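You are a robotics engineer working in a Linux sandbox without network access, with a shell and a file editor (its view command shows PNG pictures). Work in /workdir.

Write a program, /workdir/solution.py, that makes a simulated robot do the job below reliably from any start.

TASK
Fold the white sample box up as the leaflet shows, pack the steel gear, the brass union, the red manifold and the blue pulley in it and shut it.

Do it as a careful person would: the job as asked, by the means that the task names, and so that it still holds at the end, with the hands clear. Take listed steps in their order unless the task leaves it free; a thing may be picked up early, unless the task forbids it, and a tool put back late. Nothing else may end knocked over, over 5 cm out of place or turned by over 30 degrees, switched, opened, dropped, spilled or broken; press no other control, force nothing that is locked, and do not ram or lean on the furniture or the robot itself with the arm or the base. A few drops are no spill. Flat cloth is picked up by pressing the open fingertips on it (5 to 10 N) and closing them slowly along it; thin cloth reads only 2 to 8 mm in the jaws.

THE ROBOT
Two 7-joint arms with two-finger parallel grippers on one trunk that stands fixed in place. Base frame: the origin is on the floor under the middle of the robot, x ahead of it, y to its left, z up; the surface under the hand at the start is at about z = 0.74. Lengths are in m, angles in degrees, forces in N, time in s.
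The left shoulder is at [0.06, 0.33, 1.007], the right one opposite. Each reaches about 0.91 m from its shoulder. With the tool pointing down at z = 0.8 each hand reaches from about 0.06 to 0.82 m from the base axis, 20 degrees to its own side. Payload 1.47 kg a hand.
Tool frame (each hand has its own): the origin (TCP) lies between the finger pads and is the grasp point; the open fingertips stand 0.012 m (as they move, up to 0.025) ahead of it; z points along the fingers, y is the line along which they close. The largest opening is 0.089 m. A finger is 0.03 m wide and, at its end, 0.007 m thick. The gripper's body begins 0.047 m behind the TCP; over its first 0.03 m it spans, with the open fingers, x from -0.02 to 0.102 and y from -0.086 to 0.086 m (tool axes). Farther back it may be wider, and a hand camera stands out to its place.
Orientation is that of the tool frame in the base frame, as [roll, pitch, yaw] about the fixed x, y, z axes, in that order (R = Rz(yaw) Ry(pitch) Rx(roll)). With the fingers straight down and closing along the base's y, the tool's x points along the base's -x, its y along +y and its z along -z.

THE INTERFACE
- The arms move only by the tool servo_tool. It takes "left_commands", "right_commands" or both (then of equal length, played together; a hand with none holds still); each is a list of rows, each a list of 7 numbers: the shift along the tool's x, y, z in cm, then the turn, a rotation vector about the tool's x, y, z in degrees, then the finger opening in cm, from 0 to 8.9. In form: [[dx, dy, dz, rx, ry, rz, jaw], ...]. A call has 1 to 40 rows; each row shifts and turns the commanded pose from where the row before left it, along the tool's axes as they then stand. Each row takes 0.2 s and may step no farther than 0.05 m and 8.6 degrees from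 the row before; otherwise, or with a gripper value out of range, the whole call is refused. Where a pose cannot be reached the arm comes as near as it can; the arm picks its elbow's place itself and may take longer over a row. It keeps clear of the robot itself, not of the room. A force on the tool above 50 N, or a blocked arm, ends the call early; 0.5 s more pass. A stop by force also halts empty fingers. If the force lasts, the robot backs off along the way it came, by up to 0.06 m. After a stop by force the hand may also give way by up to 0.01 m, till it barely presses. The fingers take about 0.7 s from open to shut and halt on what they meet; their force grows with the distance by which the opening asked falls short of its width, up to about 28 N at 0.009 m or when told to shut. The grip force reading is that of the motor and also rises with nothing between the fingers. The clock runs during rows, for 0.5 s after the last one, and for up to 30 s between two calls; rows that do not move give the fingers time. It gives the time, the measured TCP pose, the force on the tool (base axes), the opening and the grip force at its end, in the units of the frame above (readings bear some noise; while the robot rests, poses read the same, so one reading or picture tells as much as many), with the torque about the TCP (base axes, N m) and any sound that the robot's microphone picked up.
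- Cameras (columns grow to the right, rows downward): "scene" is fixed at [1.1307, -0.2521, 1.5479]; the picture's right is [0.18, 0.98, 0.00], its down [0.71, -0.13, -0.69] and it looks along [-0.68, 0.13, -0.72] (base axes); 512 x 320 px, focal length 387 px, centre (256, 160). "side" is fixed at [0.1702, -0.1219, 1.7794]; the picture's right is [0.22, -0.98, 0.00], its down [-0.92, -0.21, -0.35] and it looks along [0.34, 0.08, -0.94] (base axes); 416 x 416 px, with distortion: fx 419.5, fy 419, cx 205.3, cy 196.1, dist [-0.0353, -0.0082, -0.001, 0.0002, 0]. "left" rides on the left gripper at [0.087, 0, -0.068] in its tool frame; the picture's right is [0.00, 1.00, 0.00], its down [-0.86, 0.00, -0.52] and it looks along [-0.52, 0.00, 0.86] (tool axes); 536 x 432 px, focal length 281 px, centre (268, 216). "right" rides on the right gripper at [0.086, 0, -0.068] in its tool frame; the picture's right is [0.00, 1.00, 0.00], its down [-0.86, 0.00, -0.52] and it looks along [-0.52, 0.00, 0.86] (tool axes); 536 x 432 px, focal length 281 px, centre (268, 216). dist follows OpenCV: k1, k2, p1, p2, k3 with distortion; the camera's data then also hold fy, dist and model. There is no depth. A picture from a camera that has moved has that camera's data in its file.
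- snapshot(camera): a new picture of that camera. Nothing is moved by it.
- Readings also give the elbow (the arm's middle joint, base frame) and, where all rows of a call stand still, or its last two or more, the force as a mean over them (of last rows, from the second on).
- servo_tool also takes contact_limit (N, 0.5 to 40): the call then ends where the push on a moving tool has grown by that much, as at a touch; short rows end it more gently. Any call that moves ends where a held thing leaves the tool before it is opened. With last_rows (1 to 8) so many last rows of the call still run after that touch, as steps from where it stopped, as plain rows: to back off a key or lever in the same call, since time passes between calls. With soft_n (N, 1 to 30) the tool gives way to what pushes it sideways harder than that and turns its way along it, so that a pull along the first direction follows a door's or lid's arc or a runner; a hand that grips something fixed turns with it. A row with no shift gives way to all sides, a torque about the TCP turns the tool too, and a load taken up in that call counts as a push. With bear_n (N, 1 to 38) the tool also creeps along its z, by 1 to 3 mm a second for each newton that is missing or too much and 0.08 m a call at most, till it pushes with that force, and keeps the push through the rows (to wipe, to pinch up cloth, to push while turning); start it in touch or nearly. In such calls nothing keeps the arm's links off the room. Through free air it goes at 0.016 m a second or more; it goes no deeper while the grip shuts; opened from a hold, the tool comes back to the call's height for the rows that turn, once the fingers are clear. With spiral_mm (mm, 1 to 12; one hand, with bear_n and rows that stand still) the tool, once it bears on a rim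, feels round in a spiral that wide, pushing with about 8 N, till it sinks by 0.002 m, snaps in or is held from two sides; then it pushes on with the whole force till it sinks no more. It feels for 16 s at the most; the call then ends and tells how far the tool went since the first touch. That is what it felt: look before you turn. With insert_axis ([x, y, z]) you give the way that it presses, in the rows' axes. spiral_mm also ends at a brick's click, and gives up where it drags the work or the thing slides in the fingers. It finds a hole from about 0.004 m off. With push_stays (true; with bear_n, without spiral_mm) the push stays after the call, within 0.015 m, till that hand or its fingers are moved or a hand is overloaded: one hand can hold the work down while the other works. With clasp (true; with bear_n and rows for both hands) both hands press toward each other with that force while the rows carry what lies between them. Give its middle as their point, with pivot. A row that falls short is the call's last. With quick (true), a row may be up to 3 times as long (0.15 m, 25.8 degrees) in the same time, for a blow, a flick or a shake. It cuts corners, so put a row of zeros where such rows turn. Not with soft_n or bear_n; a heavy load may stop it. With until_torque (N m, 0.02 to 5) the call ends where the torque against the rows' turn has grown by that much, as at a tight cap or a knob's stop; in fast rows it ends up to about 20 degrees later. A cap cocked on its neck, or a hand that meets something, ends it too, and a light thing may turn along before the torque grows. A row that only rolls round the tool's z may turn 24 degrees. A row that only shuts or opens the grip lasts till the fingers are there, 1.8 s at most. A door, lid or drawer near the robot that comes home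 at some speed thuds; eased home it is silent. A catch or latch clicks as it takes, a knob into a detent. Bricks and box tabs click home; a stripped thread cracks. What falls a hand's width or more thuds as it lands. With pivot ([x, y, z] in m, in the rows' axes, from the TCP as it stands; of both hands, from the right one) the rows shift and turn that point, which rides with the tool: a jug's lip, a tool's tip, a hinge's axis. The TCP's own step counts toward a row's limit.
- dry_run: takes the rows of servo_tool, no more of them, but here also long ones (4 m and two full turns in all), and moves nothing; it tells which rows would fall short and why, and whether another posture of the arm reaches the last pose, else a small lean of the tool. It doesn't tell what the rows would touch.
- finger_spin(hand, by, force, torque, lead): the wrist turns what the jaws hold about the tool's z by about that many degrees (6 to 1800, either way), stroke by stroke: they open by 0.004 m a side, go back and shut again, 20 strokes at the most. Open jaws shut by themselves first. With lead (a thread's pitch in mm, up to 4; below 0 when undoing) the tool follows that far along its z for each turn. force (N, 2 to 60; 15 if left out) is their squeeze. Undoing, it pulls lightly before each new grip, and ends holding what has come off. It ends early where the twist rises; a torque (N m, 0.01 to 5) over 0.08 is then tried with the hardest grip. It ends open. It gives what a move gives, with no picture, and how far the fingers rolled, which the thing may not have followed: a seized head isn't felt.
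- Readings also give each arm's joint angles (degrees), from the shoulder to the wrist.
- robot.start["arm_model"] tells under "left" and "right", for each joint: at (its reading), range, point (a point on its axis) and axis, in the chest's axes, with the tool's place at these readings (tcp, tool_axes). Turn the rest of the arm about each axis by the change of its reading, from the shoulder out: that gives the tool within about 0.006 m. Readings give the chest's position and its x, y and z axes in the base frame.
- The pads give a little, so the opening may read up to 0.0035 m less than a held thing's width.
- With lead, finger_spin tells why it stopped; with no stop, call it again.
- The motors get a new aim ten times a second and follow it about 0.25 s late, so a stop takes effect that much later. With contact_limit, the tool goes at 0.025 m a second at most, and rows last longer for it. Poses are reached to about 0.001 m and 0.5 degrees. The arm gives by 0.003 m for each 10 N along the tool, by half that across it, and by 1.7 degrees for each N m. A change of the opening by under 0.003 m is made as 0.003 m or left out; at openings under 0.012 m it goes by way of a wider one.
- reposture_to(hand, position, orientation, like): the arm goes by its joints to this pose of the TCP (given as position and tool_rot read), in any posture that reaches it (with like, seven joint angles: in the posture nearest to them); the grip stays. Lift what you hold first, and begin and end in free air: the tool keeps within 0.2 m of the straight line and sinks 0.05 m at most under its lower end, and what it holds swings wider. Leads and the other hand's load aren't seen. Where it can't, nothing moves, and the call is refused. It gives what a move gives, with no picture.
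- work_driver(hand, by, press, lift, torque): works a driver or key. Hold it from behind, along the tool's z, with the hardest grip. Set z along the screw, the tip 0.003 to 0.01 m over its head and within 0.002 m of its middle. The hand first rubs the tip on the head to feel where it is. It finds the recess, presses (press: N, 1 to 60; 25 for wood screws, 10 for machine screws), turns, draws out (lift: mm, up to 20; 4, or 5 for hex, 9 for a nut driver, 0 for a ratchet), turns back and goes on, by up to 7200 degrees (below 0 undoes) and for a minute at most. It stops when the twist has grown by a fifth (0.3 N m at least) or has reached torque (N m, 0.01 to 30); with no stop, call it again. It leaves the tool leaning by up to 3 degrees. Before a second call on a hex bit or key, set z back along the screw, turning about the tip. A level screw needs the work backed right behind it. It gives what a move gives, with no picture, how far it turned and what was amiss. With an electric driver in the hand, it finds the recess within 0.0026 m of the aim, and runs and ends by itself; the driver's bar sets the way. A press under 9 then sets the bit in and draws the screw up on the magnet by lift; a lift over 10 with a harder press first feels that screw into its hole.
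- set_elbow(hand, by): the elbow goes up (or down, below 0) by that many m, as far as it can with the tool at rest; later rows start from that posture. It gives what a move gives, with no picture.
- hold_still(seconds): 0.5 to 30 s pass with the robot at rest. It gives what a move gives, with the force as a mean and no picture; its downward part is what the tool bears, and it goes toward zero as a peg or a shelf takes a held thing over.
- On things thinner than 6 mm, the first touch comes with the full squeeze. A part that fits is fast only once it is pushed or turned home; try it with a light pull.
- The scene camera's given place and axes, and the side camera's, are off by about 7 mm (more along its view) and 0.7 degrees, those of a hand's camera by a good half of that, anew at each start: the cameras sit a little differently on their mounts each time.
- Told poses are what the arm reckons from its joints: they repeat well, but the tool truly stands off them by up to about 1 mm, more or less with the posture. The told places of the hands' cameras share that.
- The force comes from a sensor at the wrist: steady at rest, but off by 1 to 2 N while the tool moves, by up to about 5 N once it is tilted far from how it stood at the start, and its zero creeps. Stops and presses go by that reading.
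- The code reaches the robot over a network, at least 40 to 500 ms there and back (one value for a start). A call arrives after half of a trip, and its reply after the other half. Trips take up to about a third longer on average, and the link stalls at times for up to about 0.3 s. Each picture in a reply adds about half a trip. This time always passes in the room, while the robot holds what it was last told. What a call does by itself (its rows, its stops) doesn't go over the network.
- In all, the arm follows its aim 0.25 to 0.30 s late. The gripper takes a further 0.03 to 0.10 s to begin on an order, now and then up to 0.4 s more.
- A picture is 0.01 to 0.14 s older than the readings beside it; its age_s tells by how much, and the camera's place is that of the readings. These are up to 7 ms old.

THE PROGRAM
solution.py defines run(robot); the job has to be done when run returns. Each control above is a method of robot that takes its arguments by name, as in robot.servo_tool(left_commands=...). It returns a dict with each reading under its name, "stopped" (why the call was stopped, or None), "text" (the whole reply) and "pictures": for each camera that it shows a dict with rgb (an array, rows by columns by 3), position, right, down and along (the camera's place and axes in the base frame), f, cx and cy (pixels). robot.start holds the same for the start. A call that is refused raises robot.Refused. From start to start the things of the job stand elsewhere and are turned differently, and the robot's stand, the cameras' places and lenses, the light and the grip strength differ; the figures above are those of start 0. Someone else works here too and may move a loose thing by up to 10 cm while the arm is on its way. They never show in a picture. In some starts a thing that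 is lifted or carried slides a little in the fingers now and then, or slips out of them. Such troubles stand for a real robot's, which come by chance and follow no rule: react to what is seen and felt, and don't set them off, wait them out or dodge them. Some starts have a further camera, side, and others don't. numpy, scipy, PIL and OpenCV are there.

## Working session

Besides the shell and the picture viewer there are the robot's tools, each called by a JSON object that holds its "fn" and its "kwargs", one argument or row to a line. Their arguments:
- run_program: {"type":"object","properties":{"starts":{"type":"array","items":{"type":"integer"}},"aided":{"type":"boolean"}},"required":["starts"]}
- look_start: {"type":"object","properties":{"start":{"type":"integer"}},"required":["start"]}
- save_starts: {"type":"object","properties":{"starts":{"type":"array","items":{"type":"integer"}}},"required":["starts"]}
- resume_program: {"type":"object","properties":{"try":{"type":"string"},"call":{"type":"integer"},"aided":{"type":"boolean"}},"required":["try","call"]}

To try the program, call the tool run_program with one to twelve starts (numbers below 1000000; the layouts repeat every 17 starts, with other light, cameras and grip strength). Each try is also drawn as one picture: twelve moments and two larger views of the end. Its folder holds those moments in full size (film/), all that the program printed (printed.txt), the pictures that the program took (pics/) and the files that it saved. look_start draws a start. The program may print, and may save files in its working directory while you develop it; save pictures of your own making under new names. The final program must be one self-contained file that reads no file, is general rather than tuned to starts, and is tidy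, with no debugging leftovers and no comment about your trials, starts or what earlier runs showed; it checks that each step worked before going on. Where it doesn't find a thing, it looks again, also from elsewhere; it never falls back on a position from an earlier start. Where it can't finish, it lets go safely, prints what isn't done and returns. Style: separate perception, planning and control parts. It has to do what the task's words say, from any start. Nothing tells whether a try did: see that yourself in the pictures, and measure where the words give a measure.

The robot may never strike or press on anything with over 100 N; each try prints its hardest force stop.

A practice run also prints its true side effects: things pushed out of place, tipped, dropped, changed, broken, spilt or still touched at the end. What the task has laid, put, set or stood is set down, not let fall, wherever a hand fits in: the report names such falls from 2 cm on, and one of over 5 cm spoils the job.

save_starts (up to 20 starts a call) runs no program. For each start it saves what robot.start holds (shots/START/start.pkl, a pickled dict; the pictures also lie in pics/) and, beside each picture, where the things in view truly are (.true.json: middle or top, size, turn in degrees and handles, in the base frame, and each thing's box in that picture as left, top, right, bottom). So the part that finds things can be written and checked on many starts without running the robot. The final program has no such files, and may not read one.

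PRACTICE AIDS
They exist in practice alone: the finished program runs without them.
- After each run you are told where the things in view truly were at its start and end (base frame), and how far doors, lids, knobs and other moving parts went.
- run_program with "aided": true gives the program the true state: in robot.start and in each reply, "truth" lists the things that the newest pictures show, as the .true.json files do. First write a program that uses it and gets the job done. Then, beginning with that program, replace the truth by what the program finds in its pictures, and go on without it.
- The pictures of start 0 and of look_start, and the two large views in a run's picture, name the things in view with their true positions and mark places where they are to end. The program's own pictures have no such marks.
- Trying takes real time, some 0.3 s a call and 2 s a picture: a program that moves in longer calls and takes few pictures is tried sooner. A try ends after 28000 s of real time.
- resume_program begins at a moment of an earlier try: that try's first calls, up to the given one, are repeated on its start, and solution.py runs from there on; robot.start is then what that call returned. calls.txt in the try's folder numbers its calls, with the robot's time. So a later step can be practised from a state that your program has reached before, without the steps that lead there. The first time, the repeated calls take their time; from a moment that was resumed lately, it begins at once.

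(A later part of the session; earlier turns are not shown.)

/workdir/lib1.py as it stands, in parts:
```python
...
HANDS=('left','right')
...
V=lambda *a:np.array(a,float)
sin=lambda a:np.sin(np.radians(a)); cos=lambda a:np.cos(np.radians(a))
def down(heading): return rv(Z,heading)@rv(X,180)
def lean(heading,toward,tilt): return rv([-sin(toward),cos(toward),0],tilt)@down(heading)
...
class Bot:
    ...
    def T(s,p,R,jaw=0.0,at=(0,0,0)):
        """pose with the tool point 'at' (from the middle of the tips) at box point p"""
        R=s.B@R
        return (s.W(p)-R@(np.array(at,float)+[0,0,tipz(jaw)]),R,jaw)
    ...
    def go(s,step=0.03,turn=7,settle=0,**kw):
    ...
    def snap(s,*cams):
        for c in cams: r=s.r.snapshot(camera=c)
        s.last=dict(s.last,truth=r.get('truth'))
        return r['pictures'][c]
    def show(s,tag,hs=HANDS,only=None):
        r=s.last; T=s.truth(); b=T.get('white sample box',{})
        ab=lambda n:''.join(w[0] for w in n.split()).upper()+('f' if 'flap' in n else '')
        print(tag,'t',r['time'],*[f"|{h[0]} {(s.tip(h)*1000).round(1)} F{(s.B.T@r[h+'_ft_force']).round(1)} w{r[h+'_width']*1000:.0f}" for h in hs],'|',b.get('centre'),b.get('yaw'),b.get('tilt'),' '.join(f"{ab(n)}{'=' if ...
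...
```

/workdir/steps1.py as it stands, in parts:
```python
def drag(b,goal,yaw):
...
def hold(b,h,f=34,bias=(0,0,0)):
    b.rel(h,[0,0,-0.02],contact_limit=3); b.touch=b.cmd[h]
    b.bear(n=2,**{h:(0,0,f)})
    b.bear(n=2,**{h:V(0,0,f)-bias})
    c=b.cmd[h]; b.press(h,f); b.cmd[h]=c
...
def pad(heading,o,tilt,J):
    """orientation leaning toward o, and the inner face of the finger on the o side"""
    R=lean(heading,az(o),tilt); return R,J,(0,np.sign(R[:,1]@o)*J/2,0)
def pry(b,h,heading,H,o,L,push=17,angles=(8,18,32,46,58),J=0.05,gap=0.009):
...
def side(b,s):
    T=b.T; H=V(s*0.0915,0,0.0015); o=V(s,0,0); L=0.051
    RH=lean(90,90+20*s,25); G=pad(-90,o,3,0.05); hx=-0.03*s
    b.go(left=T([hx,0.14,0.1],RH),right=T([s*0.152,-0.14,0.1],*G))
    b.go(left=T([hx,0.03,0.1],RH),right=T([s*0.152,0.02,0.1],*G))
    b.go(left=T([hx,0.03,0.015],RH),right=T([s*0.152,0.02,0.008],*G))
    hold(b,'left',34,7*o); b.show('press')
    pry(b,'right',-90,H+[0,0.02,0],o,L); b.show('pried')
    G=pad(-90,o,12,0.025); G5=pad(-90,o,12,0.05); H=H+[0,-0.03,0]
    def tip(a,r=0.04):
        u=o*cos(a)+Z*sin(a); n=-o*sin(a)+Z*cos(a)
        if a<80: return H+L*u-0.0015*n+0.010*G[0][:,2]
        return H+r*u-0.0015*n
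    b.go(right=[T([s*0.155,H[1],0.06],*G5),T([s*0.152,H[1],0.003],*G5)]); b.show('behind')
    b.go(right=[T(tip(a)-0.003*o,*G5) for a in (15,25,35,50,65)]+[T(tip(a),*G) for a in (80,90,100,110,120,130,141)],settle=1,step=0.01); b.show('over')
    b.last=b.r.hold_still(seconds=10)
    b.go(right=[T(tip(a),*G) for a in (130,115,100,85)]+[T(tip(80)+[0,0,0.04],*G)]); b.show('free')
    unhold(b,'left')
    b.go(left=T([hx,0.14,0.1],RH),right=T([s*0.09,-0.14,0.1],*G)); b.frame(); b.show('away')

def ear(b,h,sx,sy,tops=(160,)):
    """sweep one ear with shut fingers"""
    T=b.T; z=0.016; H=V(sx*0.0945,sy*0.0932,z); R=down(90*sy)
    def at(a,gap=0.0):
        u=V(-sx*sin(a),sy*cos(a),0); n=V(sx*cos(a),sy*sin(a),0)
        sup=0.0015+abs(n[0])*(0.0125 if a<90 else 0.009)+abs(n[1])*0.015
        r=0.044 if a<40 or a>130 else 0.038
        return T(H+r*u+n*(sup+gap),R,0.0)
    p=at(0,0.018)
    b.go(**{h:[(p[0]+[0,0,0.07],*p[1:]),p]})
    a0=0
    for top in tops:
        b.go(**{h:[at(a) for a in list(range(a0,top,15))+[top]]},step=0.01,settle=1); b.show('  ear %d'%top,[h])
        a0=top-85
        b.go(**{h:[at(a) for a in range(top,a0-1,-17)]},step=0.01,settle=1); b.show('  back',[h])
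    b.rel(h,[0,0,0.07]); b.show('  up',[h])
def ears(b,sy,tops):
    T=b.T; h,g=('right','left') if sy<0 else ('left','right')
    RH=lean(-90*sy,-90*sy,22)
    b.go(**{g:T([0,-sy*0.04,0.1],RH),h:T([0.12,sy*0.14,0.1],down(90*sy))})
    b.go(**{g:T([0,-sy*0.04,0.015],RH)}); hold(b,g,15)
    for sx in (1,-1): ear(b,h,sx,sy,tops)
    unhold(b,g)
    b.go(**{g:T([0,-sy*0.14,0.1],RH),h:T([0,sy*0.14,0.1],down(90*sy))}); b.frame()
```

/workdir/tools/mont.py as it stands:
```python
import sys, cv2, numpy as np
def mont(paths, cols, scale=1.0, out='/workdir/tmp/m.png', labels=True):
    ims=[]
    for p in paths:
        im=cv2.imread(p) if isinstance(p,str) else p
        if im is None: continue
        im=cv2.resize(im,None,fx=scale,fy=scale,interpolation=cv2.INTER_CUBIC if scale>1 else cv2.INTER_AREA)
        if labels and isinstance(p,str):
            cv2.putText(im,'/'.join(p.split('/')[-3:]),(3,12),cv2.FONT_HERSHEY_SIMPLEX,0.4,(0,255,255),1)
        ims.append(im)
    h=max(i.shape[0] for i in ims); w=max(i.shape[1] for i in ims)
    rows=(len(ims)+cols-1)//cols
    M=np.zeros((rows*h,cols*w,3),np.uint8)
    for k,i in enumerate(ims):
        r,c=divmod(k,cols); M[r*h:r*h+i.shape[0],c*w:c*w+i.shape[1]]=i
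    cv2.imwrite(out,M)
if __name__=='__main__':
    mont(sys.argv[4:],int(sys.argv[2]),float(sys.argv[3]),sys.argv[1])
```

{"fn": "resume_program", "kwargs": {
  "try": "runs/022_start0",
  "call": 110,
  "aided": true
}}

```text
start 0: the program ran to its end; ended at 264 s after 22 calls; force stops 0; side effects: sample box is still touched; picture: runs/023_start0/film.png
truly, at the start (base frame, m): white sample box middle [0.447, 0.0, 0.741], turned -10.0 degrees; steel gear middle [0.616, -0.354, 0.748], turned -10.0 degrees; white sample box inside top [0.447, 0.002, 0.743], turned -10.0 degrees; brass union middle [0.467, -0.336, 0.751], turned -12.0 degrees; red manifold middle [0.684, -0.426, 0.749], turned 4.0 degrees; blue pulley middle [0.608, -0.245, 0.749], turned -15.0 degrees; white sample box back wall middle [0.467, 0.121, 0.741], turned to -0.0 degrees (shut 90.0, open 0.0); white sample box right side middle [0.562, -0.02, 0.741], turned to 0.0 degrees (shut 90.0, open 0.0); white sample box left side middle [0.331, 0.02, 0.741], turned to 0.0 degrees (shut 90.0, open 0.0); white sample box front wall middle [0.426, -0.12, 0.741], turned to -0.0 degrees (shut 90.0, open 0.0); white sample box right back ear middle [0.583, 0.1, 0.741], turned to 0.0 degrees (shut 90.0, open 0.0); white sample box left back ear middle [0.352, 0.14, 0.741], turned to 0.0 degrees (shut 90.0, open 0.0); white sample box wall top middle [0.421, -0.149, 0.741], turned to -0.0 degrees (shut 90.0, open 0.0); white sample box right front ear middle [0.541, -0.14, 0.741], turned to -0.0 degrees (shut 90.0, open 0.0); white sample box left front ear middle [0.311, -0.1, 0.741], turned to -0.0 degrees (shut 90.0, open 0.0); white sample box inner wall middle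 [0.416, -0.177, 0.741], turned to -0.0 degrees (shut 90.0, open 0.0)
truly, at the end (base frame, m): white sample box middle [0.478, 0.028, 0.741], turned -2.0 degrees; steel gear middle [0.616, -0.354, 0.748], turned -10.0 degrees; white sample box inside top [0.478, 0.03, 0.743], turned -2.0 degrees; brass union middle [0.467, -0.336, 0.751], turned -12.0 degrees; red manifold middle [0.684, -0.426, 0.749], turned 4.0 degrees; blue pulley middle [0.608, -0.245, 0.749], turned -15.0 degrees; white sample box back wall middle [0.484, 0.15, 0.741], turned to 0.0 degrees (shut 90.0, open 0.0); white sample box inner wall middle [0.471, -0.146, 0.758], turned to 39.7 degrees (shut 90.0, open 0.0); white sample box left back ear middle [0.408, 0.126, 0.776], turned to 87.0 degrees (shut 90.0, open 0.0); white sample box right back ear middle [0.554, 0.119, 0.774], turned to 87.3 degrees (shut 90.0, open 0.0); white sample box wall top middle [0.472, -0.123, 0.742], turned to 0.1 degrees (shut 90.0, open 0.0); white sample box front wall middle [0.473, -0.094, 0.742], turned to 0.1 degrees (shut 90.0, open 0.0); white sample box left front ear middle [0.401, -0.061, 0.776], turned to 91.1 degrees (shut 90.0, open 0.0); white sample box right front ear middle [0.545, -0.069, 0.775], turned to 88.9 degrees (shut 90.0, open 0.0); white sample box left side middle [0.377, 0.032, 0.765], turned to 68.6 degrees (shut 90.0, open 0.0); white sample box right side middle [0.577, 0.024, 0.766], turned to 72.6 degrees (shut 90.0, open 0.0)
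truly, parts that move: white sample box back wall turns from 90 (shut) to 0 (open) degrees: -0 at the start, -0 to -0 on the way, 0 at the end; white sample box right side turns from 90 (shut) to 0 (open) degrees: 0 at the start, 0 to 72.6 on the way, 72.6 at the end; white sample box left side turns from 90 (shut) to 0 (open) degrees: 0 at the start, 0 to 71.1 on the way, 68.6 at the end; white sample box front wall turns from 90 (shut) to 0 (open) degrees: -0 at the start, -0 to 2.1 on the way, 0.1 at the end; white sample box right back ear turns from 90 (shut) to 0 (open) degrees: 0 at the start, 0 to 166.5 on the way, 87.3 at the end; white sample box left back ear turns from 90 (shut) to 0 (open) degrees: 0 at the start, 0 to 165.6 on the way, 87 at the end; white sample box wall top turns from 90 (shut) to 0 (open) degrees: -0 at the start, -0 to 14.7 on the way, 0.1 at the end; white sample box right front ear turns from 90 (shut) to 0 (open) degrees: -0 at the start, -0 to 89 on the way, 88.9 at the end
held t 246.1 |l [ 1.1 48.5  8. ] F[-2.1  4.4 35.1] w0 |r [  -0.3 -187.1   14.9] F[0. 0. 0.] w50 | [0.478, 0.027, 0.741] -3.0 0 LFE=91 LS=69 RFE=89 RS=73 
  edge t 250.3 |r [  -0.5 -178.6    2.6] F[-0.8 -7.   1.7] w52 | [0.478, 0.027, 0.741] -3.0 0 LFE=91 LS=69 RFE=89 RS=73 
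  load t 251.6 |r [  -0.5 -177.9    2.2] F[ -2.1 -14.4   2.6] w53 | [0.478, 0.027, 0.741] -3.0 0 LFE=91 LS=69 RFE=89 RS=73 
  pry 8 pre 10.3 along 14.6 t 252.9 |r [  -0.3 -177.3    7.4] F[ -1.6 -14.6   0.7] w53 | [0.478, 0.027, 0.741] -3.0 0 IW=3 LFE=91 LS=69 RFE=89 RS=73 WT=3 
  pry 18 pre 10.6 along 15.6 t 254.3 |r [  -0.2 -175.3   15.2] F[ -1.3 -15.6   2.2] w53 | [0.478, 0.028, 0.741] -3.0 0 IW=7 LFE=91 LS=69 RFE=89 RS=73 WT=7 
  pry 32 pre 10.1 along 14.9 t 256.3 |r [   0.1 -170.8   26. ] F[ -1.9 -14.8   3.8] w53 | [0.478, 0.028, 0.741] -3.0 0 IW=14 LFE=91 LS=69 RFE=89 RS=73 WT=13 
  pry 46 pre 10.2 along 16.4 t 257.9 |r [   0.1 -164.1   35.8] F[ -3.7 -14.9   7.9] w53 | [0.478, 0.028, 0.741] -3.0 0 IW=26 LFE=91 LS=69 RFE=89 RS=73 WT=15 
  pry 60 pre 9.2 along 15.5 t 259.4 |r [   0.3 -153.7   44.8] F[ -5.2 -11.2  11.2] w53 | [0.478, 0.028, 0.741] -2.0 0 IW=48 LFE=91 LS=69 RFE=89 RS=73 WT=10 
  pry 74 pre 8.8 along 9.7 t 261.0 |r [   0.3 -140.1   49.7] F[-3.4 -5.1  8.6] w52 | [0.478, 0.028, 0.741] -2.0 0 IW=70 LFE=91 LS=69 RFE=89 RS=73 WT=8 
  pry 88 pre 12.6 along 2.1 t 262.5 |r [   0.  -129.4   43.3] F[-0.1 -3.2  1.8] w51 | [0.478, 0.028, 0.741] -2.0 0 FW=2 IW=80 LFE=91 LS=69 RFE=89 RS=73 WT=10 
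slipped
pried t 263.7 |l [ 1.9 49.2  8.2] F[-1.4  5.5 33.2] w0 |r [   0.3 -138.6   64.1] F[-0.   0.1 -0.2] w50 | [0.478, 0.028, 0.741] -2.0 0 IW=40 LFE=91 LS=69 RFE=89 RS=73
```

```bash
cd /workdir && cat > exp.py <<'EOF'
def U(a): return V(0,-cos(a),sin(a))
def N(a): return V(0,sin(a),cos(a))
def run(robot):
    b=Bot(robot); T=b.T; b.hide=('LBE','RBE')
    o=-Y; H=V(0,-0.151,0.0015); RH=lean(90,90,22); G=pad(0,o,5.5,0.05)
    b.go(left=T([0,0.05,0.1],RH),right=T([0,-0.21,0.1],*G))
    b.go(left=T([0,0.05,0.015],RH),right=T([0,-0.212,0.012],*G)); hold(b,'left',34,5*o); b.show('held')
    pry(b,'right',0,H,o,0.052,push=14,angles=(8,18,32,46,56)); b.show('pried')
    H1=V(0,-0.0965,0.0015)
    edge=lambda a,roll:H1+0.0545*U(a)+0.052*U(a+roll)
    G=pad(0,o,20,0.05)
    b.go(right=[T([0,-0.213,0.06],*G),T([0,-0.213,0.0035],*G)]); b.show('behind',['right'])
    for a in (0,8,18,30,45,60,72):
        G=pad(0,o,20-max(0,a-40)*0.5,0.05)
        b.go(right=T(edge(a,26)+0.014*G[0][:,2]-0.0015*N(a+26),*G),step=0.006,settle=1); b.show('raise %d'%a,['right'])
    b.go(right=[T(edge(45,20)+0.012*G[0][:,2],*G),T(edge(45,20)+[0,-0.005,0.025],*G)]); b.show('free',['right'])
    b.snap('scene','left')
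EOF
cat lib1.py steps1.py exp.py > solution.py
```

```text
(no output)
```

{"fn": "resume_program", "kwargs": {
  "try": "runs/022_start0",
  "call": 110,
  "aided": true
}}

```text
start 0: the program ran to its end; ended at 277 s after 29 calls; force stops 0; side effects: sample box is still touched; picture: runs/024_start0/film.png
truly, at the start (base frame, m): white sample box middle [0.447, 0.0, 0.741], turned -10.0 degrees; steel gear middle [0.616, -0.354, 0.748], turned -10.0 degrees; white sample box inside top [0.447, 0.002, 0.743], turned -10.0 degrees; brass union middle [0.467, -0.336, 0.751], turned -12.0 degrees; red manifold middle [0.684, -0.426, 0.749], turned 4.0 degrees; blue pulley middle [0.608, -0.245, 0.749], turned -15.0 degrees; white sample box back wall middle [0.467, 0.121, 0.741], turned to -0.0 degrees (shut 90.0, open 0.0); white sample box right side middle [0.562, -0.02, 0.741], turned to 0.0 degrees (shut 90.0, open 0.0); white sample box left side middle [0.331, 0.02, 0.741], turned to 0.0 degrees (shut 90.0, open 0.0); white sample box front wall middle [0.426, -0.12, 0.741], turned to -0.0 degrees (shut 90.0, open 0.0); white sample box right back ear middle [0.583, 0.1, 0.741], turned to 0.0 degrees (shut 90.0, open 0.0); white sample box left back ear middle [0.352, 0.14, 0.741], turned to 0.0 degrees (shut 90.0, open 0.0); white sample box wall top middle [0.421, -0.149, 0.741], turned to -0.0 degrees (shut 90.0, open 0.0); white sample box right front ear middle [0.541, -0.14, 0.741], turned to -0.0 degrees (shut 90.0, open 0.0); white sample box left front ear middle [0.311, -0.1, 0.741], turned to -0.0 degrees (shut 90.0, open 0.0); white sample box inner wall middle [0.416, -0.177, 0.741], turned to -0.0 degrees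 (shut 90.0, open 0.0)
truly, at the end (base frame, m): white sample box middle [0.478, 0.028, 0.741], turned -3.0 degrees; steel gear middle [0.616, -0.354, 0.748], turned -10.0 degrees; white sample box inside top [0.478, 0.029, 0.743], turned -3.0 degrees; brass union middle [0.467, -0.336, 0.751], turned -12.0 degrees; red manifold middle [0.684, -0.426, 0.749], turned 4.0 degrees; blue pulley middle [0.608, -0.245, 0.749], turned -15.0 degrees; white sample box back wall middle [0.484, 0.15, 0.741], turned to 0.0 degrees (shut 90.0, open 0.0); white sample box left back ear middle [0.408, 0.126, 0.776], turned to 87.0 degrees (shut 90.0, open 0.0); white sample box right back ear middle [0.554, 0.119, 0.774], turned to 87.3 degrees (shut 90.0, open 0.0); white sample box inner wall middle [0.471, -0.134, 0.791], turned to 16.2 degrees (shut 90.0, open 0.0); white sample box wall top middle [0.472, -0.115, 0.77], turned to 3.0 degrees (shut 90.0, open 0.0); white sample box left side middle [0.377, 0.032, 0.765], turned to 68.6 degrees (shut 90.0, open 0.0); white sample box right side middle [0.577, 0.023, 0.766], turned to 72.6 degrees (shut 90.0, open 0.0); white sample box front wall middle [0.473, -0.091, 0.755], turned to 31.5 degrees (shut 90.0, open 0.0); white sample box left front ear middle [0.401, -0.062, 0.776], turned to 91.1 degrees (shut 90.0, open 0.0); white sample box right front ear middle [0.545, -0.069, 0.775], turned to 88.9 degrees (shut 90.0, open 0.0)
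truly, parts that move: white sample box back wall turns from 90 (shut) to 0 (open) degrees: -0 at the start, -0 to -0 on the way, 0 at the end; white sample box right side turns from 90 (shut) to 0 (open) degrees: 0 at the start, 0 to 72.6 on the way, 72.6 at the end; white sample box left side turns from 90 (shut) to 0 (open) degrees: 0 at the start, 0 to 68.6 on the way, 68.6 at the end; white sample box front wall turns from 90 (shut) to 0 (open) degrees: -0 at the start, -0 to 69.1 on the way, 31.5 at the end; white sample box right back ear turns from 90 (shut) to 0 (open) degrees: 0 at the start, 0 to 87.4 on the way, 87.3 at the end; white sample box left back ear turns from 90 (shut) to 0 (open) degrees: 0 at the start, 0 to 87 on the way, 87 at the end; white sample box wall top turns from 90 (shut) to 0 (open) degrees: -0 at the start, -0 to 14.9 on the way, 3 at the end; white sample box right front ear turns from 90 (shut) to 0 (open) degrees: -0 at the start, -0 to 88.9 on the way, 88.9 at the end
 w50 | [0.478, 0.027, 0.741] -3.0 0 LFE=91 LS=69 RFE=89 RS=73 
  edge t 250.2 |r [   0.  -178.7    2.6] F[-0.6 -6.9  1.7] w52 | [0.478, 0.027, 0.741] -3.0 0 LFE=91 LS=69 RFE=89 RS=73 
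  load t 251.6 |r [  -0.  -177.9    2.2] F[ -1.9 -14.6   2.6] w53 | [0.478, 0.027, 0.741] -3.0 0 LFE=91 LS=69 RFE=89 RS=73 
  pry 8 pre 9.5 along 14.7 t 252.9 |r [   0.2 -177.2    8.3] F[ -0.1 -14.7   0.9] w53 | [0.478, 0.027, 0.741] -3.0 0 IW=3 LFE=91 LS=69 RFE=89 RS=73 WT=3 
  pry 18 pre 9.0 along 14.0 t 254.2 |r [   0.  -175.7   15.3] F[ -0.9 -14.1   1.7] w53 | [0.478, 0.027, 0.741] -3.0 0 IW=7 LFE=91 LS=69 RFE=89 RS=73 WT=7 
  pry 32 pre 8.9 along 14.4 t 255.7 |r [   0.2 -171.5   25.6] F[ -2.  -14.3   3.6] w53 | [0.478, 0.028, 0.741] -3.0 0 IW=13 LFE=91 LS=69 RFE=89 RS=73 WT=13 
  pry 46 pre 8.7 along 14.6 t 257.8 |r [   0.6 -164.    36.3] F[ -2.7 -13.4   7. ] w53 | [0.478, 0.028, 0.741] -3.0 0 IW=27 LFE=91 LS=69 RFE=89 RS=73 WT=15 
  pry 56 pre 8.2 along 14.9 t 259.2 |r [   0.6 -156.7   42.9] F[ -4.6 -11.9   9.7] w53 | [0.478, 0.028, 0.741] -3.0 0 IW=39 LFE=91 LS=69 RFE=89 RS=73 WT=14 
pried t 260.3 |l [ 1.7 49.2  8.1] F[-1.6  5.1 33.1] w0 |r [   0.3 -166.5   62.8] F[-0.1  0.2 -0.1] w50 | [0.478, 0.028, 0.741] -3.0 0 IW=14 LFE=91 LS=69 RFE=89 RS=73 WT=1 
behind t 262.0 |r [   1.  -190.2   11.5] F[ 0.  -0.3  0. ] w50 | [0.478, 0.028, 0.741] -3.0 0 IW=14 LFE=91 LS=69 RFE=89 RS=73 WT=1 
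raise 0 t 263.8 |r [   1.2 -172.4   18.1] F[ 0.1 -3.7  0.5] w51 | [0.478, 0.028, 0.741] -3.0 0 IW=19 LFE=91 LS=69 RFE=89 RS=73 WT=4 
raise 8 t 265.3 |r [   0.5 -166.9   31.9] F[-0.2 -2.2  0.1] w51 | [0.478, 0.028, 0.741] -3.0 0 FW=6 IW=23 LFE=91 LS=69 RFE=89 RS=73 WT=7 
raise 18 t 267.0 |r [   0.4 -159.2   48.4] F[ 0.3 -1.1 -0.9] w50 | [0.478, 0.028, 0.741] -3.0 0 FW=13 IW=26 LFE=91 LS=69 RFE=89 RS=73 WT=9 
raise 30 t 268.8 |r [   0.7 -146.    66.1] F[-0.7 -2.  -0.5] w50 | [0.478, 0.028, 0.741] -3.0 0 FW=23 IW=29 LFE=91 LS=69 RFE=89 RS=73 WT=11 
raise 45 t 270.7 |r [   0.9 -126.1   82.7] F[ 0.8 -2.  -0.1] w50 | [0.478, 0.028, 0.741] -3.0 0 FW=38 IW=30 LFE=91 LS=69 RFE=89 RS=73 WT=11 
raise 60 t 272.6 |r [   0.6 -102.5   90.9] F[ 0.3 -2.2  1.3] w51 | [0.478, 0.028, 0.741] -3.0 0 FW=55 IW=28 LFE=91 LS=69 RFE=89 RS=73 WT=10 
raise 72 t 274.4 |r [  0.7 -81.7  92.7] F[-0.5 -1.6  0.6] w50 | [0.478, 0.028, 0.741] -3.0 0 FW=69 IW=28 LFE=91 LS=69 RFE=89 RS=73 WT=10 
free t 275.9 |r [   0.7 -137.5  113.8] F[ 0.2 -0.2 -0.3] w50 | [0.478, 0.028, 0.741] -3.0 0 FW=32 IW=16 LFE=91 LS=69 RFE=89 RS=73 WT=3
```

```bash
cd /workdir && tail -4 runs/024_start0/calls.txt && cat > exp.py <<'EOF'
def U(a): return V(0,-cos(a),sin(a))
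def N(a): return V(0,sin(a),cos(a))
def run(robot):
    b=Bot(robot); T=b.T; b.hide=('LBE','RBE')
    H1=V(0,-0.0965,0.0015); R=down(0); S=lambda t:b.show(t,['right'])
    edge=lambda a,roll:H1+0.0545*U(a)+0.052*U(a+roll)
    b.go(right=[T([0,-0.205,0.11],R),T([0,-0.205,0.045],R)]); S('behind')
    for a in (40,55):
        b.go(right=T(edge(a,30)+[0,-0.014,-0.022],R),step=0.01,settle=1); S('push %d'%a)
    # leading tip corner on the inner wall
    def tip(a,roll,r=0.032): return H1+0.0545*U(a)+r*U(a+roll)-0.0015*N(a+roll)
    for a,roll in ((75,35),(90,35),(95,45),(95,60),(95,75),(95,90)):
        b.go(right=T(tip(a,roll),R,0,(0,-0.006,0)),step=0.01,settle=1); S('roll %d %d'%(a,roll))
    b.snap('right','left','scene')
EOF
cat lib1.py steps1.py exp.py > solution.py
```

```text
136 274.4 s servo_tool
137 275.9 s servo_tool
138 276.1 s snapshot
139 276.3 s snapshot
```

{"fn": "resume_program", "kwargs": {
  "try": "runs/024_start0",
  "call": 137,
  "aided": true
}}

```text
start 0: the program ran to its end; ended at 290 s after 12 calls; force stops 0; side effects: sample box is still touched; sample box inner is still touched; picture: runs/025_start0/film.png
truly, at the start (base frame, m): white sample box middle [0.447, 0.0, 0.741], turned -10.0 degrees; steel gear middle [0.616, -0.354, 0.748], turned -10.0 degrees; white sample box inside top [0.447, 0.002, 0.743], turned -10.0 degrees; brass union middle [0.467, -0.336, 0.751], turned -12.0 degrees; red manifold middle [0.684, -0.426, 0.749], turned 4.0 degrees; blue pulley middle [0.608, -0.245, 0.749], turned -15.0 degrees; white sample box back wall middle [0.467, 0.121, 0.741], turned to -0.0 degrees (shut 90.0, open 0.0); white sample box right side middle [0.562, -0.02, 0.741], turned to 0.0 degrees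 (shut 90.0, open 0.0); white sample box left side middle [0.331, 0.02, 0.741], turned to 0.0 degrees (shut 90.0, open 0.0); white sample box front wall middle [0.426, -0.12, 0.741], turned to -0.0 degrees (shut 90.0, open 0.0); white sample box right back ear middle [0.583, 0.1, 0.741], turned to 0.0 degrees (shut 90.0, open 0.0); white sample box left back ear middle [0.352, 0.14, 0.741], turned to 0.0 degrees (shut 90.0, open 0.0); white sample box wall top middle [0.421, -0.149, 0.741], turned to -0.0 degrees (shut 90.0, open 0.0); white sample box right front ear middle [0.541, -0.14, 0.741], turned to -0.0 degrees (shut 90.0, open 0.0); white sample box left front ear middle [0.311, -0.1, 0.741], turned to -0.0 degrees (shut 90.0, open 0.0); white sample box inner wall middle [0.416, -0.177, 0.741], turned to -0.0 degrees (shut 90.0, open 0.0)
truly, at the end (base frame, m): white sample box middle [0.478, 0.027, 0.741], turned -3.0 degrees; steel gear middle [0.616, -0.354, 0.748], turned -10.0 degrees; white sample box inside top [0.478, 0.029, 0.743], turned -3.0 degrees; brass union middle [0.467, -0.336, 0.751], turned -12.0 degrees; red manifold middle [0.684, -0.426, 0.749], turned 4.0 degrees; blue pulley middle [0.608, -0.245, 0.749], turned -15.0 degrees; white sample box inner wall middle [0.476, -0.031, 0.803], turned to 40.6 degrees (shut 90.0, open 0.0); white sample box wall top middle [0.474, -0.058, 0.794], turned to 26.0 degrees (shut 90.0, open 0.0); white sample box front wall middle [0.474, -0.064, 0.767], turned to 100.7 degrees (shut 90.0, open 0.0); white sample box back wall middle [0.484, 0.15, 0.741], turned to 0.0 degrees (shut 90.0, open 0.0); white sample box left back ear middle [0.409, 0.125, 0.775], turned to 87.0 degrees (shut 90.0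, open 0.0); white sample box right back ear middle [0.555, 0.119, 0.775], turned to 87.3 degrees (shut 90.0, open 0.0); white sample box left front ear middle [0.396, -0.044, 0.773], turned to 127.9 degrees (shut 90.0, open 0.0); white sample box right front ear middle [0.555, -0.049, 0.773], turned to 134.7 degrees (shut 90.0, open 0.0); white sample box left side middle [0.378, 0.032, 0.766], turned to 69.9 degrees (shut 90.0, open 0.0); white sample box right side middle [0.578, 0.023, 0.766], turned to 70.5 degrees (shut 90.0, open 0.0)
truly, parts that move: white sample box back wall turns from 90 (shut) to 0 (open) degrees: -0 at the start, -0 to -0 on the way, 0 at the end; white sample box right side turns from 90 (shut) to 0 (open) degrees: 0 at the start, 0 to 72.6 on the way, 70.5 at the end; white sample box left side turns from 90 (shut) to 0 (open) degrees: 0 at the start, 0 to 69.9 on the way, 69.9 at the end; white sample box front wall turns from 90 (shut) to 0 (open) degrees: -0 at the start, -0 to 100.7 on the way, 100.7 at the end; white sample box right back ear turns from 90 (shut) to 0 (open) degrees: 0 at the start, 0 to 87.4 on the way, 87.3 at the end; white sample box left back ear turns from 90 (shut) to 0 (open) degrees: 0 at the start, 0 to 87 on the way, 87 at the end; white sample box wall top turns from 90 (shut) to 0 (open) degrees: -0 at the start, -0 to 26 on the way, 26 at the end; white sample box right front ear turns from 90 (shut) to 0 (open) degrees: -0 at the start, -0 to 135.3 on the way, 134.7 at the end
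behind t 277.8 |r [   0.6 -205.7   44.6] F[0.2 0.2 0.1] w0 | [0.478, 0.028, 0.741] -3.0 0 FW=32 IW=16 LFE=91 LS=69 RFE=89 RS=73 WT=3 
push 40 t 279.6 |r [  -0.4 -170.6   63.3] F[ 0.  -0.9  0.6] w0 | [0.478, 0.027, 0.741] -3.0 0 FW=44 IW=19 LFE=91 LS=69 RFE=89 RS=73 WT=5 
push 55 t 281.1 |r [  -0.4 -146.5   75.4] F[ 0.1 -1.   0.2] w0 | [0.478, 0.027, 0.741] -3.0 0 FW=58 IW=21 LFE=91 LS=69 RFE=89 RS=73 WT=6 
roll 75 35 t 283.0 |r [  -0.6 -107.    84.5] F[-0.8 -1.3  0.9] w0 | [0.478, 0.027, 0.741] -3.0 0 FW=81 IW=22 LFE=91 LS=69 RFE=89 RS=73 WT=7 
roll 90 35 t 284.5 |r [ -0.2 -86.6  82.9] F[ 0.1 -1.6  0. ] w0 | [0.478, 0.027, 0.741] -3.0 0 FW=93 IW=23 LFE=98 LS=69 RFE=100 RS=73 WT=8 
roll 95 45 t 285.9 |r [ -0.  -74.9  77.2] F[ 0.  -2.7  1.2] w0 | [0.478, 0.027, 0.741] -3.0 0 FW=97 IW=29 LFE=110 LS=68 RFE=117 RS=72 WT=12 
roll 95 60 t 287.0 |r [  0.  -69.2  72.3] F[-1.1 -1.5  3.7] w0 | [0.478, 0.027, 0.741] -3.0 0 FW=99 IW=35 LFE=118 LS=68 RFE=126 RS=71 WT=15 
roll 95 75 t 288.1 |r [ -0.  -65.2  66.7] F[-1.4 -0.5  7.1] w0 | [0.478, 0.027, 0.741] -3.0 0 FW=100 IW=40 LFE=121 LS=68 RFE=130 RS=71 WT=21 
roll 95 90 t 289.3 |r [  0.1 -62.8  63.2] F[-4.9 -2.2 16.3] w0 | [0.478, 0.027, 0.741] -3.0 0 FW=101 IW=41 LFE=127 LS=70 RFE=135 RS=71 WT=25
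```

```bash
cd /workdir && ls runs/025_start0/pics runs/025_start0/film && python3 tools/mont.py tmp/m.png 2 1.3 runs/025_start0/pics/*_right.png runs/025_start0/pics/*_left.png runs/025_start0/pics/*_scene.png
```

```text
runs/025_start0/film:
00_231s.png
01_244s.png
02_244s.png
03_258s.png
04_258s.png
05_273s.png
06_273s.png
07_287s.png
08_287s.png
09_290s.png
10_290s.png
11_290s.png

runs/025_start0/pics:
186_right.json
186_right.png
187_left.json
187_left.png
188_scene.json
188_scene.png
```

View /workdir/tmp/m.png

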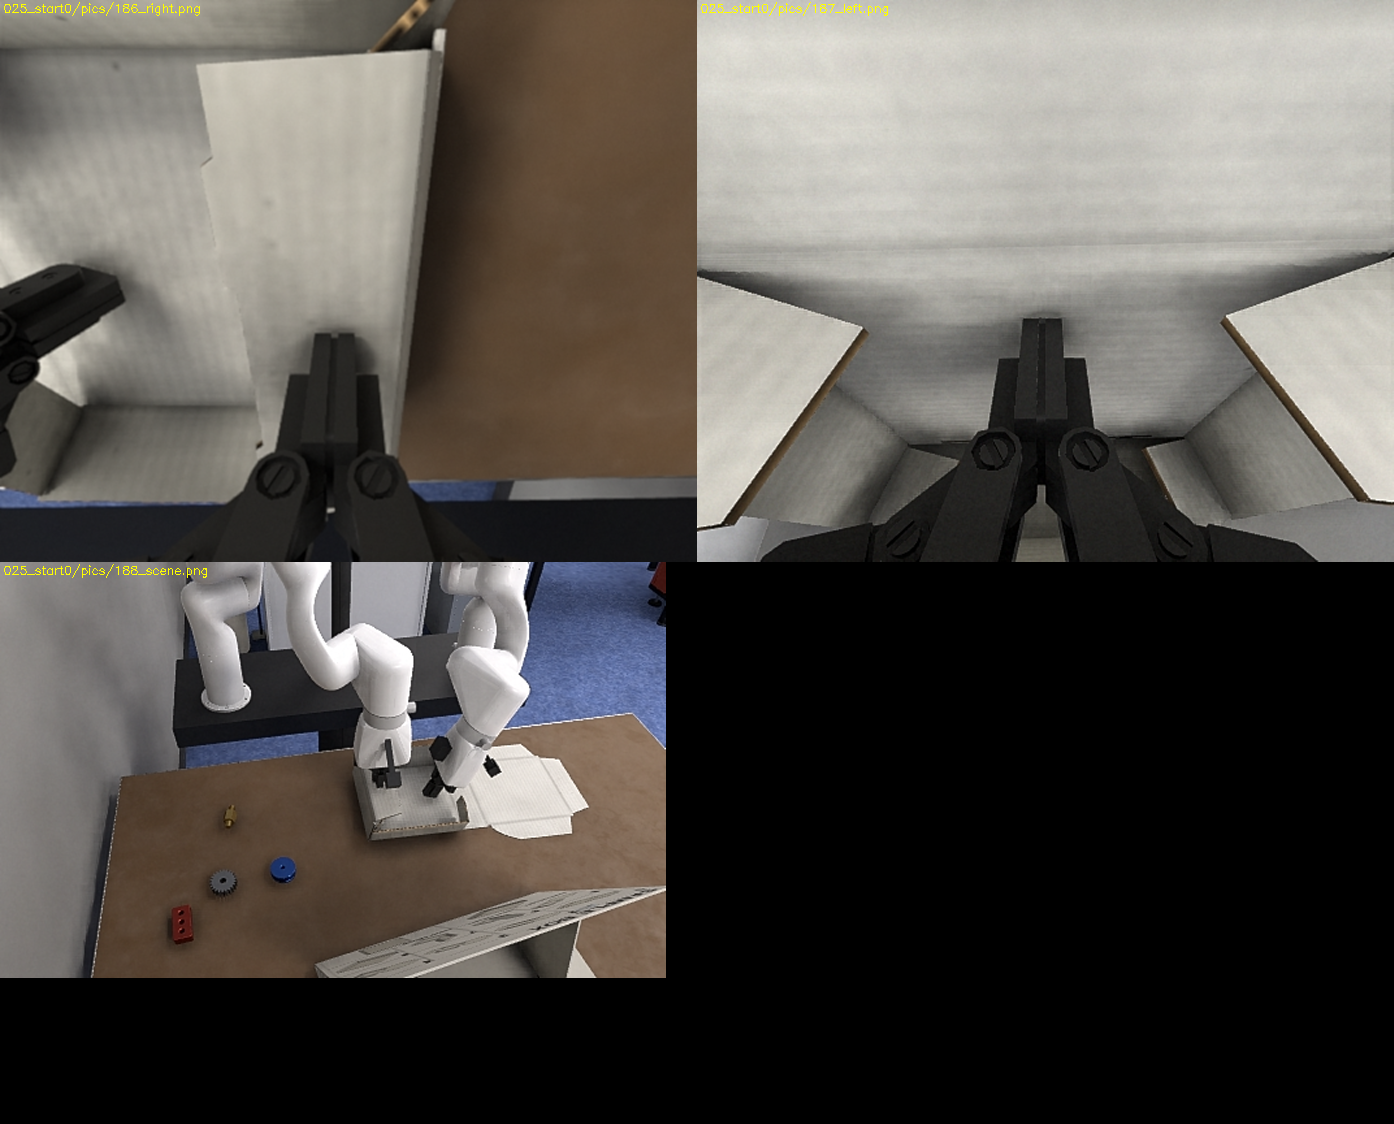

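```bash
cd /workdir && grep -n " 5[0-9]\.[0-9] s" runs/020_start0/calls.txt; cat > exp.py <<'EOF'
def run(robot):
    b=Bot(robot); T=b.T; s=1; b.jaw['right']=0.025
    H=V(0.0915,-0.03,0.0015); o=X; G=pad(-90,o,12,0.025); S=lambda t:b.show(t,['right'])
    def tip(a,r=0.04):
        u=o*cos(a)+Z*sin(a); n=-o*sin(a)+Z*cos(a)
        return H+r*u-0.0015*n
    for top,hold in ((141,10),(141,20),(141,30),(141,60),(141,120),(155,10),(170,10),(185,10)):
        b.go(right=[T(tip(a),*G) for a in (110,120,130,141,top)],settle=1)
        for k in range(max(1,hold//30)): b.last=robot.hold_still(seconds=min(30,hold))
        S('top %d hold %d'%(top,hold))
        b.go(right=[T(tip(a),*G) for a in (141,130,115,100,85,78)],settle=2); S('   rest')
EOF
cat lib1.py steps1.py exp.py > solution.py
```

```text
30:30 50.5 s servo_tool
31:31 52.0 s servo_tool
32:32 55.9 s servo_tool
```

{"fn": "resume_program", "kwargs": {
  "try": "runs/020_start0",
  "call": 32,
  "aided": true
}}

```text
start 0: the program ran to its end; ended at 368 s after 28 calls; force stops 0; side effects: sample box is still touched; picture: runs/026_start0/film.png
truly, at the start (base frame, m): white sample box middle [0.447, 0.0, 0.741], turned -10.0 degrees; steel gear middle [0.616, -0.354, 0.748], turned -10.0 degrees; white sample box inside top [0.447, 0.002, 0.743], turned -10.0 degrees; brass union middle [0.467, -0.336, 0.751], turned -12.0 degrees; red manifold middle [0.684, -0.426, 0.749], turned 4.0 degrees; blue pulley middle [0.608, -0.245, 0.749], turned -15.0 degrees; white sample box back wall middle [0.467, 0.121, 0.741], turned to -0.0 degrees (shut 90.0, open 0.0); white sample box right side middle [0.562, -0.02, 0.741], turned to 0.0 degrees (shut 90.0, open 0.0); white sample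 box left side middle [0.331, 0.02, 0.741], turned to 0.0 degrees (shut 90.0, open 0.0); white sample box front wall middle [0.426, -0.12, 0.741], turned to -0.0 degrees (shut 90.0, open 0.0); white sample box right back ear middle [0.583, 0.1, 0.741], turned to 0.0 degrees (shut 90.0, open 0.0); white sample box left back ear middle [0.352, 0.14, 0.741], turned to 0.0 degrees (shut 90.0, open 0.0); white sample box wall top middle [0.421, -0.149, 0.741], turned to -0.0 degrees (shut 90.0, open 0.0); white sample box right front ear middle [0.541, -0.14, 0.741], turned to -0.0 degrees (shut 90.0, open 0.0); white sample box left front ear middle [0.311, -0.1, 0.741], turned to -0.0 degrees (shut 90.0, open 0.0); white sample box inner wall middle [0.416, -0.177, 0.741], turned to -0.0 degrees (shut 90.0, open 0.0)
truly, at the end (base frame, m): white sample box middle [0.473, 0.028, 0.741], turned -4.0 degrees; steel gear middle [0.616, -0.354, 0.748], turned -10.0 degrees; white sample box inside top [0.473, 0.03, 0.743], turned -4.0 degrees; brass union middle [0.467, -0.336, 0.751], turned -12.0 degrees; red manifold middle [0.684, -0.426, 0.749], turned 4.0 degrees; blue pulley middle [0.608, -0.245, 0.749], turned -15.0 degrees; white sample box right side middle [0.562, 0.021, 0.767], turned to 96.1 degrees (shut 90.0, open 0.0); white sample box back wall middle [0.482, 0.15, 0.741], turned to 0.0 degrees (shut 90.0, open 0.0); white sample box right front ear middle [0.574, -0.094, 0.769], turned to -44.2 degrees (shut 90.0, open 0.0); white sample box left side middle [0.357, 0.036, 0.742], turned to 0.0 degrees (shut 90.0, open 0.0); white sample box left back ear middle [0.366, 0.158, 0.742], turned to 0.0 degrees (shut 90.0, open 0.0); white sample box right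 back ear middle [0.59, 0.133, 0.769], turned to -44.2 degrees (shut 90.0, open 0.0); white sample box front wall middle [0.464, -0.094, 0.742], turned to -0.0 degrees (shut 90.0, open 0.0); white sample box wall top middle [0.462, -0.123, 0.742], turned to -0.0 degrees (shut 90.0, open 0.0); white sample box left front ear middle [0.348, -0.086, 0.742], turned to -0.0 degrees (shut 90.0, open 0.0); white sample box inner wall middle [0.46, -0.151, 0.742], turned to 0.0 degrees (shut 90.0, open 0.0)
truly, parts that move: white sample box back wall turns from 90 (shut) to 0 (open) degrees: -0 at the start, -0 to -0 on the way, 0 at the end; white sample box right side turns from 90 (shut) to 0 (open) degrees: 0 at the start, 0 to 160.5 on the way, 96.1 at the end; white sample box left side turns from 90 (shut) to 0 (open) degrees: 0 at the start, 0 to 0 on the way, 0 at the end; white sample box front wall turns from 90 (shut) to 0 (open) degrees: -0 at the start, -0 to -0 on the way, -0 at the end; white sample box right back ear turns from 90 (shut) to 0 (open) degrees: 0 at the start, -77.3 to 0 on the way, -44.2 at the end; white sample box left back ear turns from 90 (shut) to 0 (open) degrees: 0 at the start, 0 to 0 on the way, 0 at the end; white sample box wall top turns from 90 (shut) to 0 (open) degrees: -0 at the start, -0 to -0 on the way, -0 at the end; white sample box right front ear turns from 90 (shut) to 0 (open) degrees: -0 at the start, -77.3 to -0 on the way, -44.2 at the end
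top 141 hold 10 t 68.5 |r [ 50.6 -30.   31.1] F[3.9 0.3 4.4] w26 | [0.473, 0.028, 0.741] -3.0 0 RBE=-4 RFE=-4 RS=136 
   rest t 70.9 |r [ 87.6 -30.5  39.4] F[-0.2  0.2 -0.2] w25 | [0.473, 0.028, 0.741] -3.0 0 RBE=-1 RFE=-1 RS=81 
top 141 hold 20 t 93.5 |r [ 51.4 -31.   30.3] F[5.7 0.2 2.4] w26 | [0.473, 0.028, 0.741] -3.0 0 RBE=-4 RFE=-4 RS=136 
   rest t 95.8 |r [ 87.7 -30.   39.4] F[-0.4  0.1 -0.1] w25 | [0.473, 0.028, 0.741] -3.0 0 RBE=-1 RFE=-1 RS=81 
top 141 hold 30 t 128.4 |r [ 51.6 -30.9  30.4] F[ 5.4 -0.5  2.7] w26 | [0.473, 0.028, 0.741] -3.0 0 RBE=-4 RFE=-4 RS=136 
   rest t 130.8 |r [ 87.8 -30.   39. ] F[-0.2 -0.1 -0.1] w25 | [0.473, 0.028, 0.741] -3.0 0 RBE=-1 RFE=-1 RS=81 
top 141 hold 60 t 194.1 |r [ 51.9 -31.2  30. ] F[ 4.7 -0.6  3.5] w26 | [0.473, 0.028, 0.741] -4.0 0 RBE=-4 RFE=-4 RS=136 
   rest t 196.4 |r [ 87.4 -30.   39.3] F[-0.4 -0.1  0. ] w25 | [0.473, 0.028, 0.741] -4.0 0 RBE=-1 RFE=-1 RS=81 
top 141 hold 120 t 321.1 |r [ 51.6 -30.9  30.1] F[ 4.7 -0.8  4. ] w26 | [0.473, 0.028, 0.741] -4.0 0 RBE=-4 RFE=-4 RS=136 
   rest t 323.4 |r [ 88.1 -30.   39. ] F[-0.2  0.2  0.1] w25 | [0.473, 0.028, 0.741] -4.0 0 RBE=-1 RFE=-1 RS=81 
top 155 hold 10 t 336.0 |r [ 48.7 -30.9  26.1] F[ 5.  -1.6  9.1] w26 | [0.473, 0.028, 0.741] -4.0 0 RBE=-22 RFE=-23 RS=144 
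   rest t 338.3 |r [ 87.6 -30.2  38.9] F[-0.3 -0.   0.2] w25 | [0.473, 0.028, 0.741] -4.0 0 RBE=-10 RFE=-10 RS=86 
top 170 hold 10 t 351.1 |r [ 45.2 -29.8  17.6] F[ 4.6 -1.2 11.7] w26 | [0.473, 0.028, 0.741] -4.0 0 RBE=-73 RFE=-73 RS=159 
   rest t 353.4 |r [ 88.3 -30.   38.4] F[-0.2  0.1  0.1] w25 | [0.473, 0.028, 0.741] -4.0 0 RBE=-41 RFE=-41 RS=95 
top 185 hold 10 t 366.0 |r [ 50.6 -29.6  12.3] F[11.7 -0.3 16.1] w28 | [0.473, 0.028, 0.741] -4.0 0 RBE=-77 RFE=-77 RS=160 
   rest t 368.4 |r [ 87.7 -30.1  38.3] F[-0.3  0.1  0.1] w25 | [0.473, 0.028, 0.741] -4.0 0 RBE=-44 RFE=-44 RS=96
```

```bash
cd /workdir && python3 - <<'EOF'
s=open('steps1.py').read()
s=s.replace("(80,90,100,110,120,130,141)","(80,90,100,110,120,130,141,154,167)")
s=s.replace("for a in (130,115,100,85)]+[T(tip(80)+[0,0,0.04],*G)]","for a in (150,130,115,100,88)]+[T(tip(88)+[0,0,0.04],*G)]")
s=s.replace("    p=at(0,0.018)\n","    p=at(-45,0.012)\n").replace("    a0=0\n","    a0=-45\n").replace("H=V(sx*0.0945,sy*0.0932,z)","H=V(sx*0.092,sy*0.0932,z)")
s=s.replace("sup=0.0015+abs(n[0])*(0.0125 if a<90 else 0.009)","sup=0.0015+abs(n[0])*(0.0125 if a<90 else 0.011)")
s=s.replace("h:T([0.12,sy*0.14,0.1],down(90*sy))","h:T([0.14,sy*0.12,0.1],down(90*sy))")
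s+='''
def U(a): return V(0,-cos(a),sin(a))
def N(a): return V(0,sin(a),cos(a))
H1=V(0,-0.0965,0.0015)
def edge(a,roll): return H1+0.0545*U(a)+0.052*U(a+roll)
def tongue_up(b):
    T=b.T
    o=-Y; H=V(0,-0.151,0.0015); RH=lean(90,90,22); G=pad(0,o,5.5,0.05)
    b.go(left=T([0,0.05,0.1],RH),right=T([0,-0.21,0.1],*G))
    b.go(left=T([0,0.05,0.015],RH),right=T([0,-0.212,0.012],*G)); hold(b,'left',34,5*o); b.show('held')
    pry(b,'right',0,H,o,0.052,push=14,angles=(8,18,32,46,56)); b.show('pried')
    G=pad(0,o,20,0.05)
    b.go(right=[T([0,-0.213,0.06],*G),T([0,-0.213,0.0035],*G)])
    g=[]
    for a in (0,8,18,30,45,60,72):
        G=pad(0,o,20-max(0,a-40)*0.5,0.05)
        g.append(T(edge(a,26)+0.014*G[0][:,2]-0.0015*N(a+26),*G))
    b.go(right=g,step=0.006,settle=1); b.show('raise',['right'])
    b.go(right=[T(edge(45,20)+0.012*G[0][:,2],*G),T(edge(45,20)+[0,-0.005,0.025],*G)]); b.show('free',['right'])
def roll(b):
    T=b.T; R=down(0); S=lambda t:b.show(t,['right'])
    b.go(right=[T([0,-0.205,0.11],R),T([0,-0.205,0.045],R)])
    b.go(right=[T(edge(a,30)+[0,-0.014,-0.022],R) for a in (40,55)],step=0.01)
    def tip(a,roll,r=0.032): return H1+0.0545*U(a)+r*U(a+roll)-0.0015*N(a+roll)
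    for a,roll in ((75,35),(90,35),(92,45),(92,60),(92,75),(92,90)):
        b.go(right=T(tip(a,roll),R,0,(0,-0.006,0)),step=0.01,settle=1); S('roll %d %d'%(a,roll))
'''
open('steps1.py','w').write(s)
s=open('lib1.py').read()
s=s.replace("    def show(s,tag,hs=HANDS,only=None):\n","    def show(s,tag,hs=HANDS,only=None):\n        if tag.startswith('  ') and getattr(s,'quiet',0): return\n")
open('lib1.py','w').write(s)
EOF
cat > exp.py <<'EOF'
def run(robot):
    b=Bot(robot); b.quiet=1
    drag(b,(0.475,0.03),0)
    side(b,1); side(b,-1)
    ears(b,-1,(168,)); b.show('ears'); ears(b,1,(168,)); b.show('ears')
    b.hide=('LBE','RBE')
    tongue_up(b); roll(b)
    b.snap('scene','right')
EOF
cat lib1.py steps1.py exp.py > solution.py
```

```text
(no output)
```

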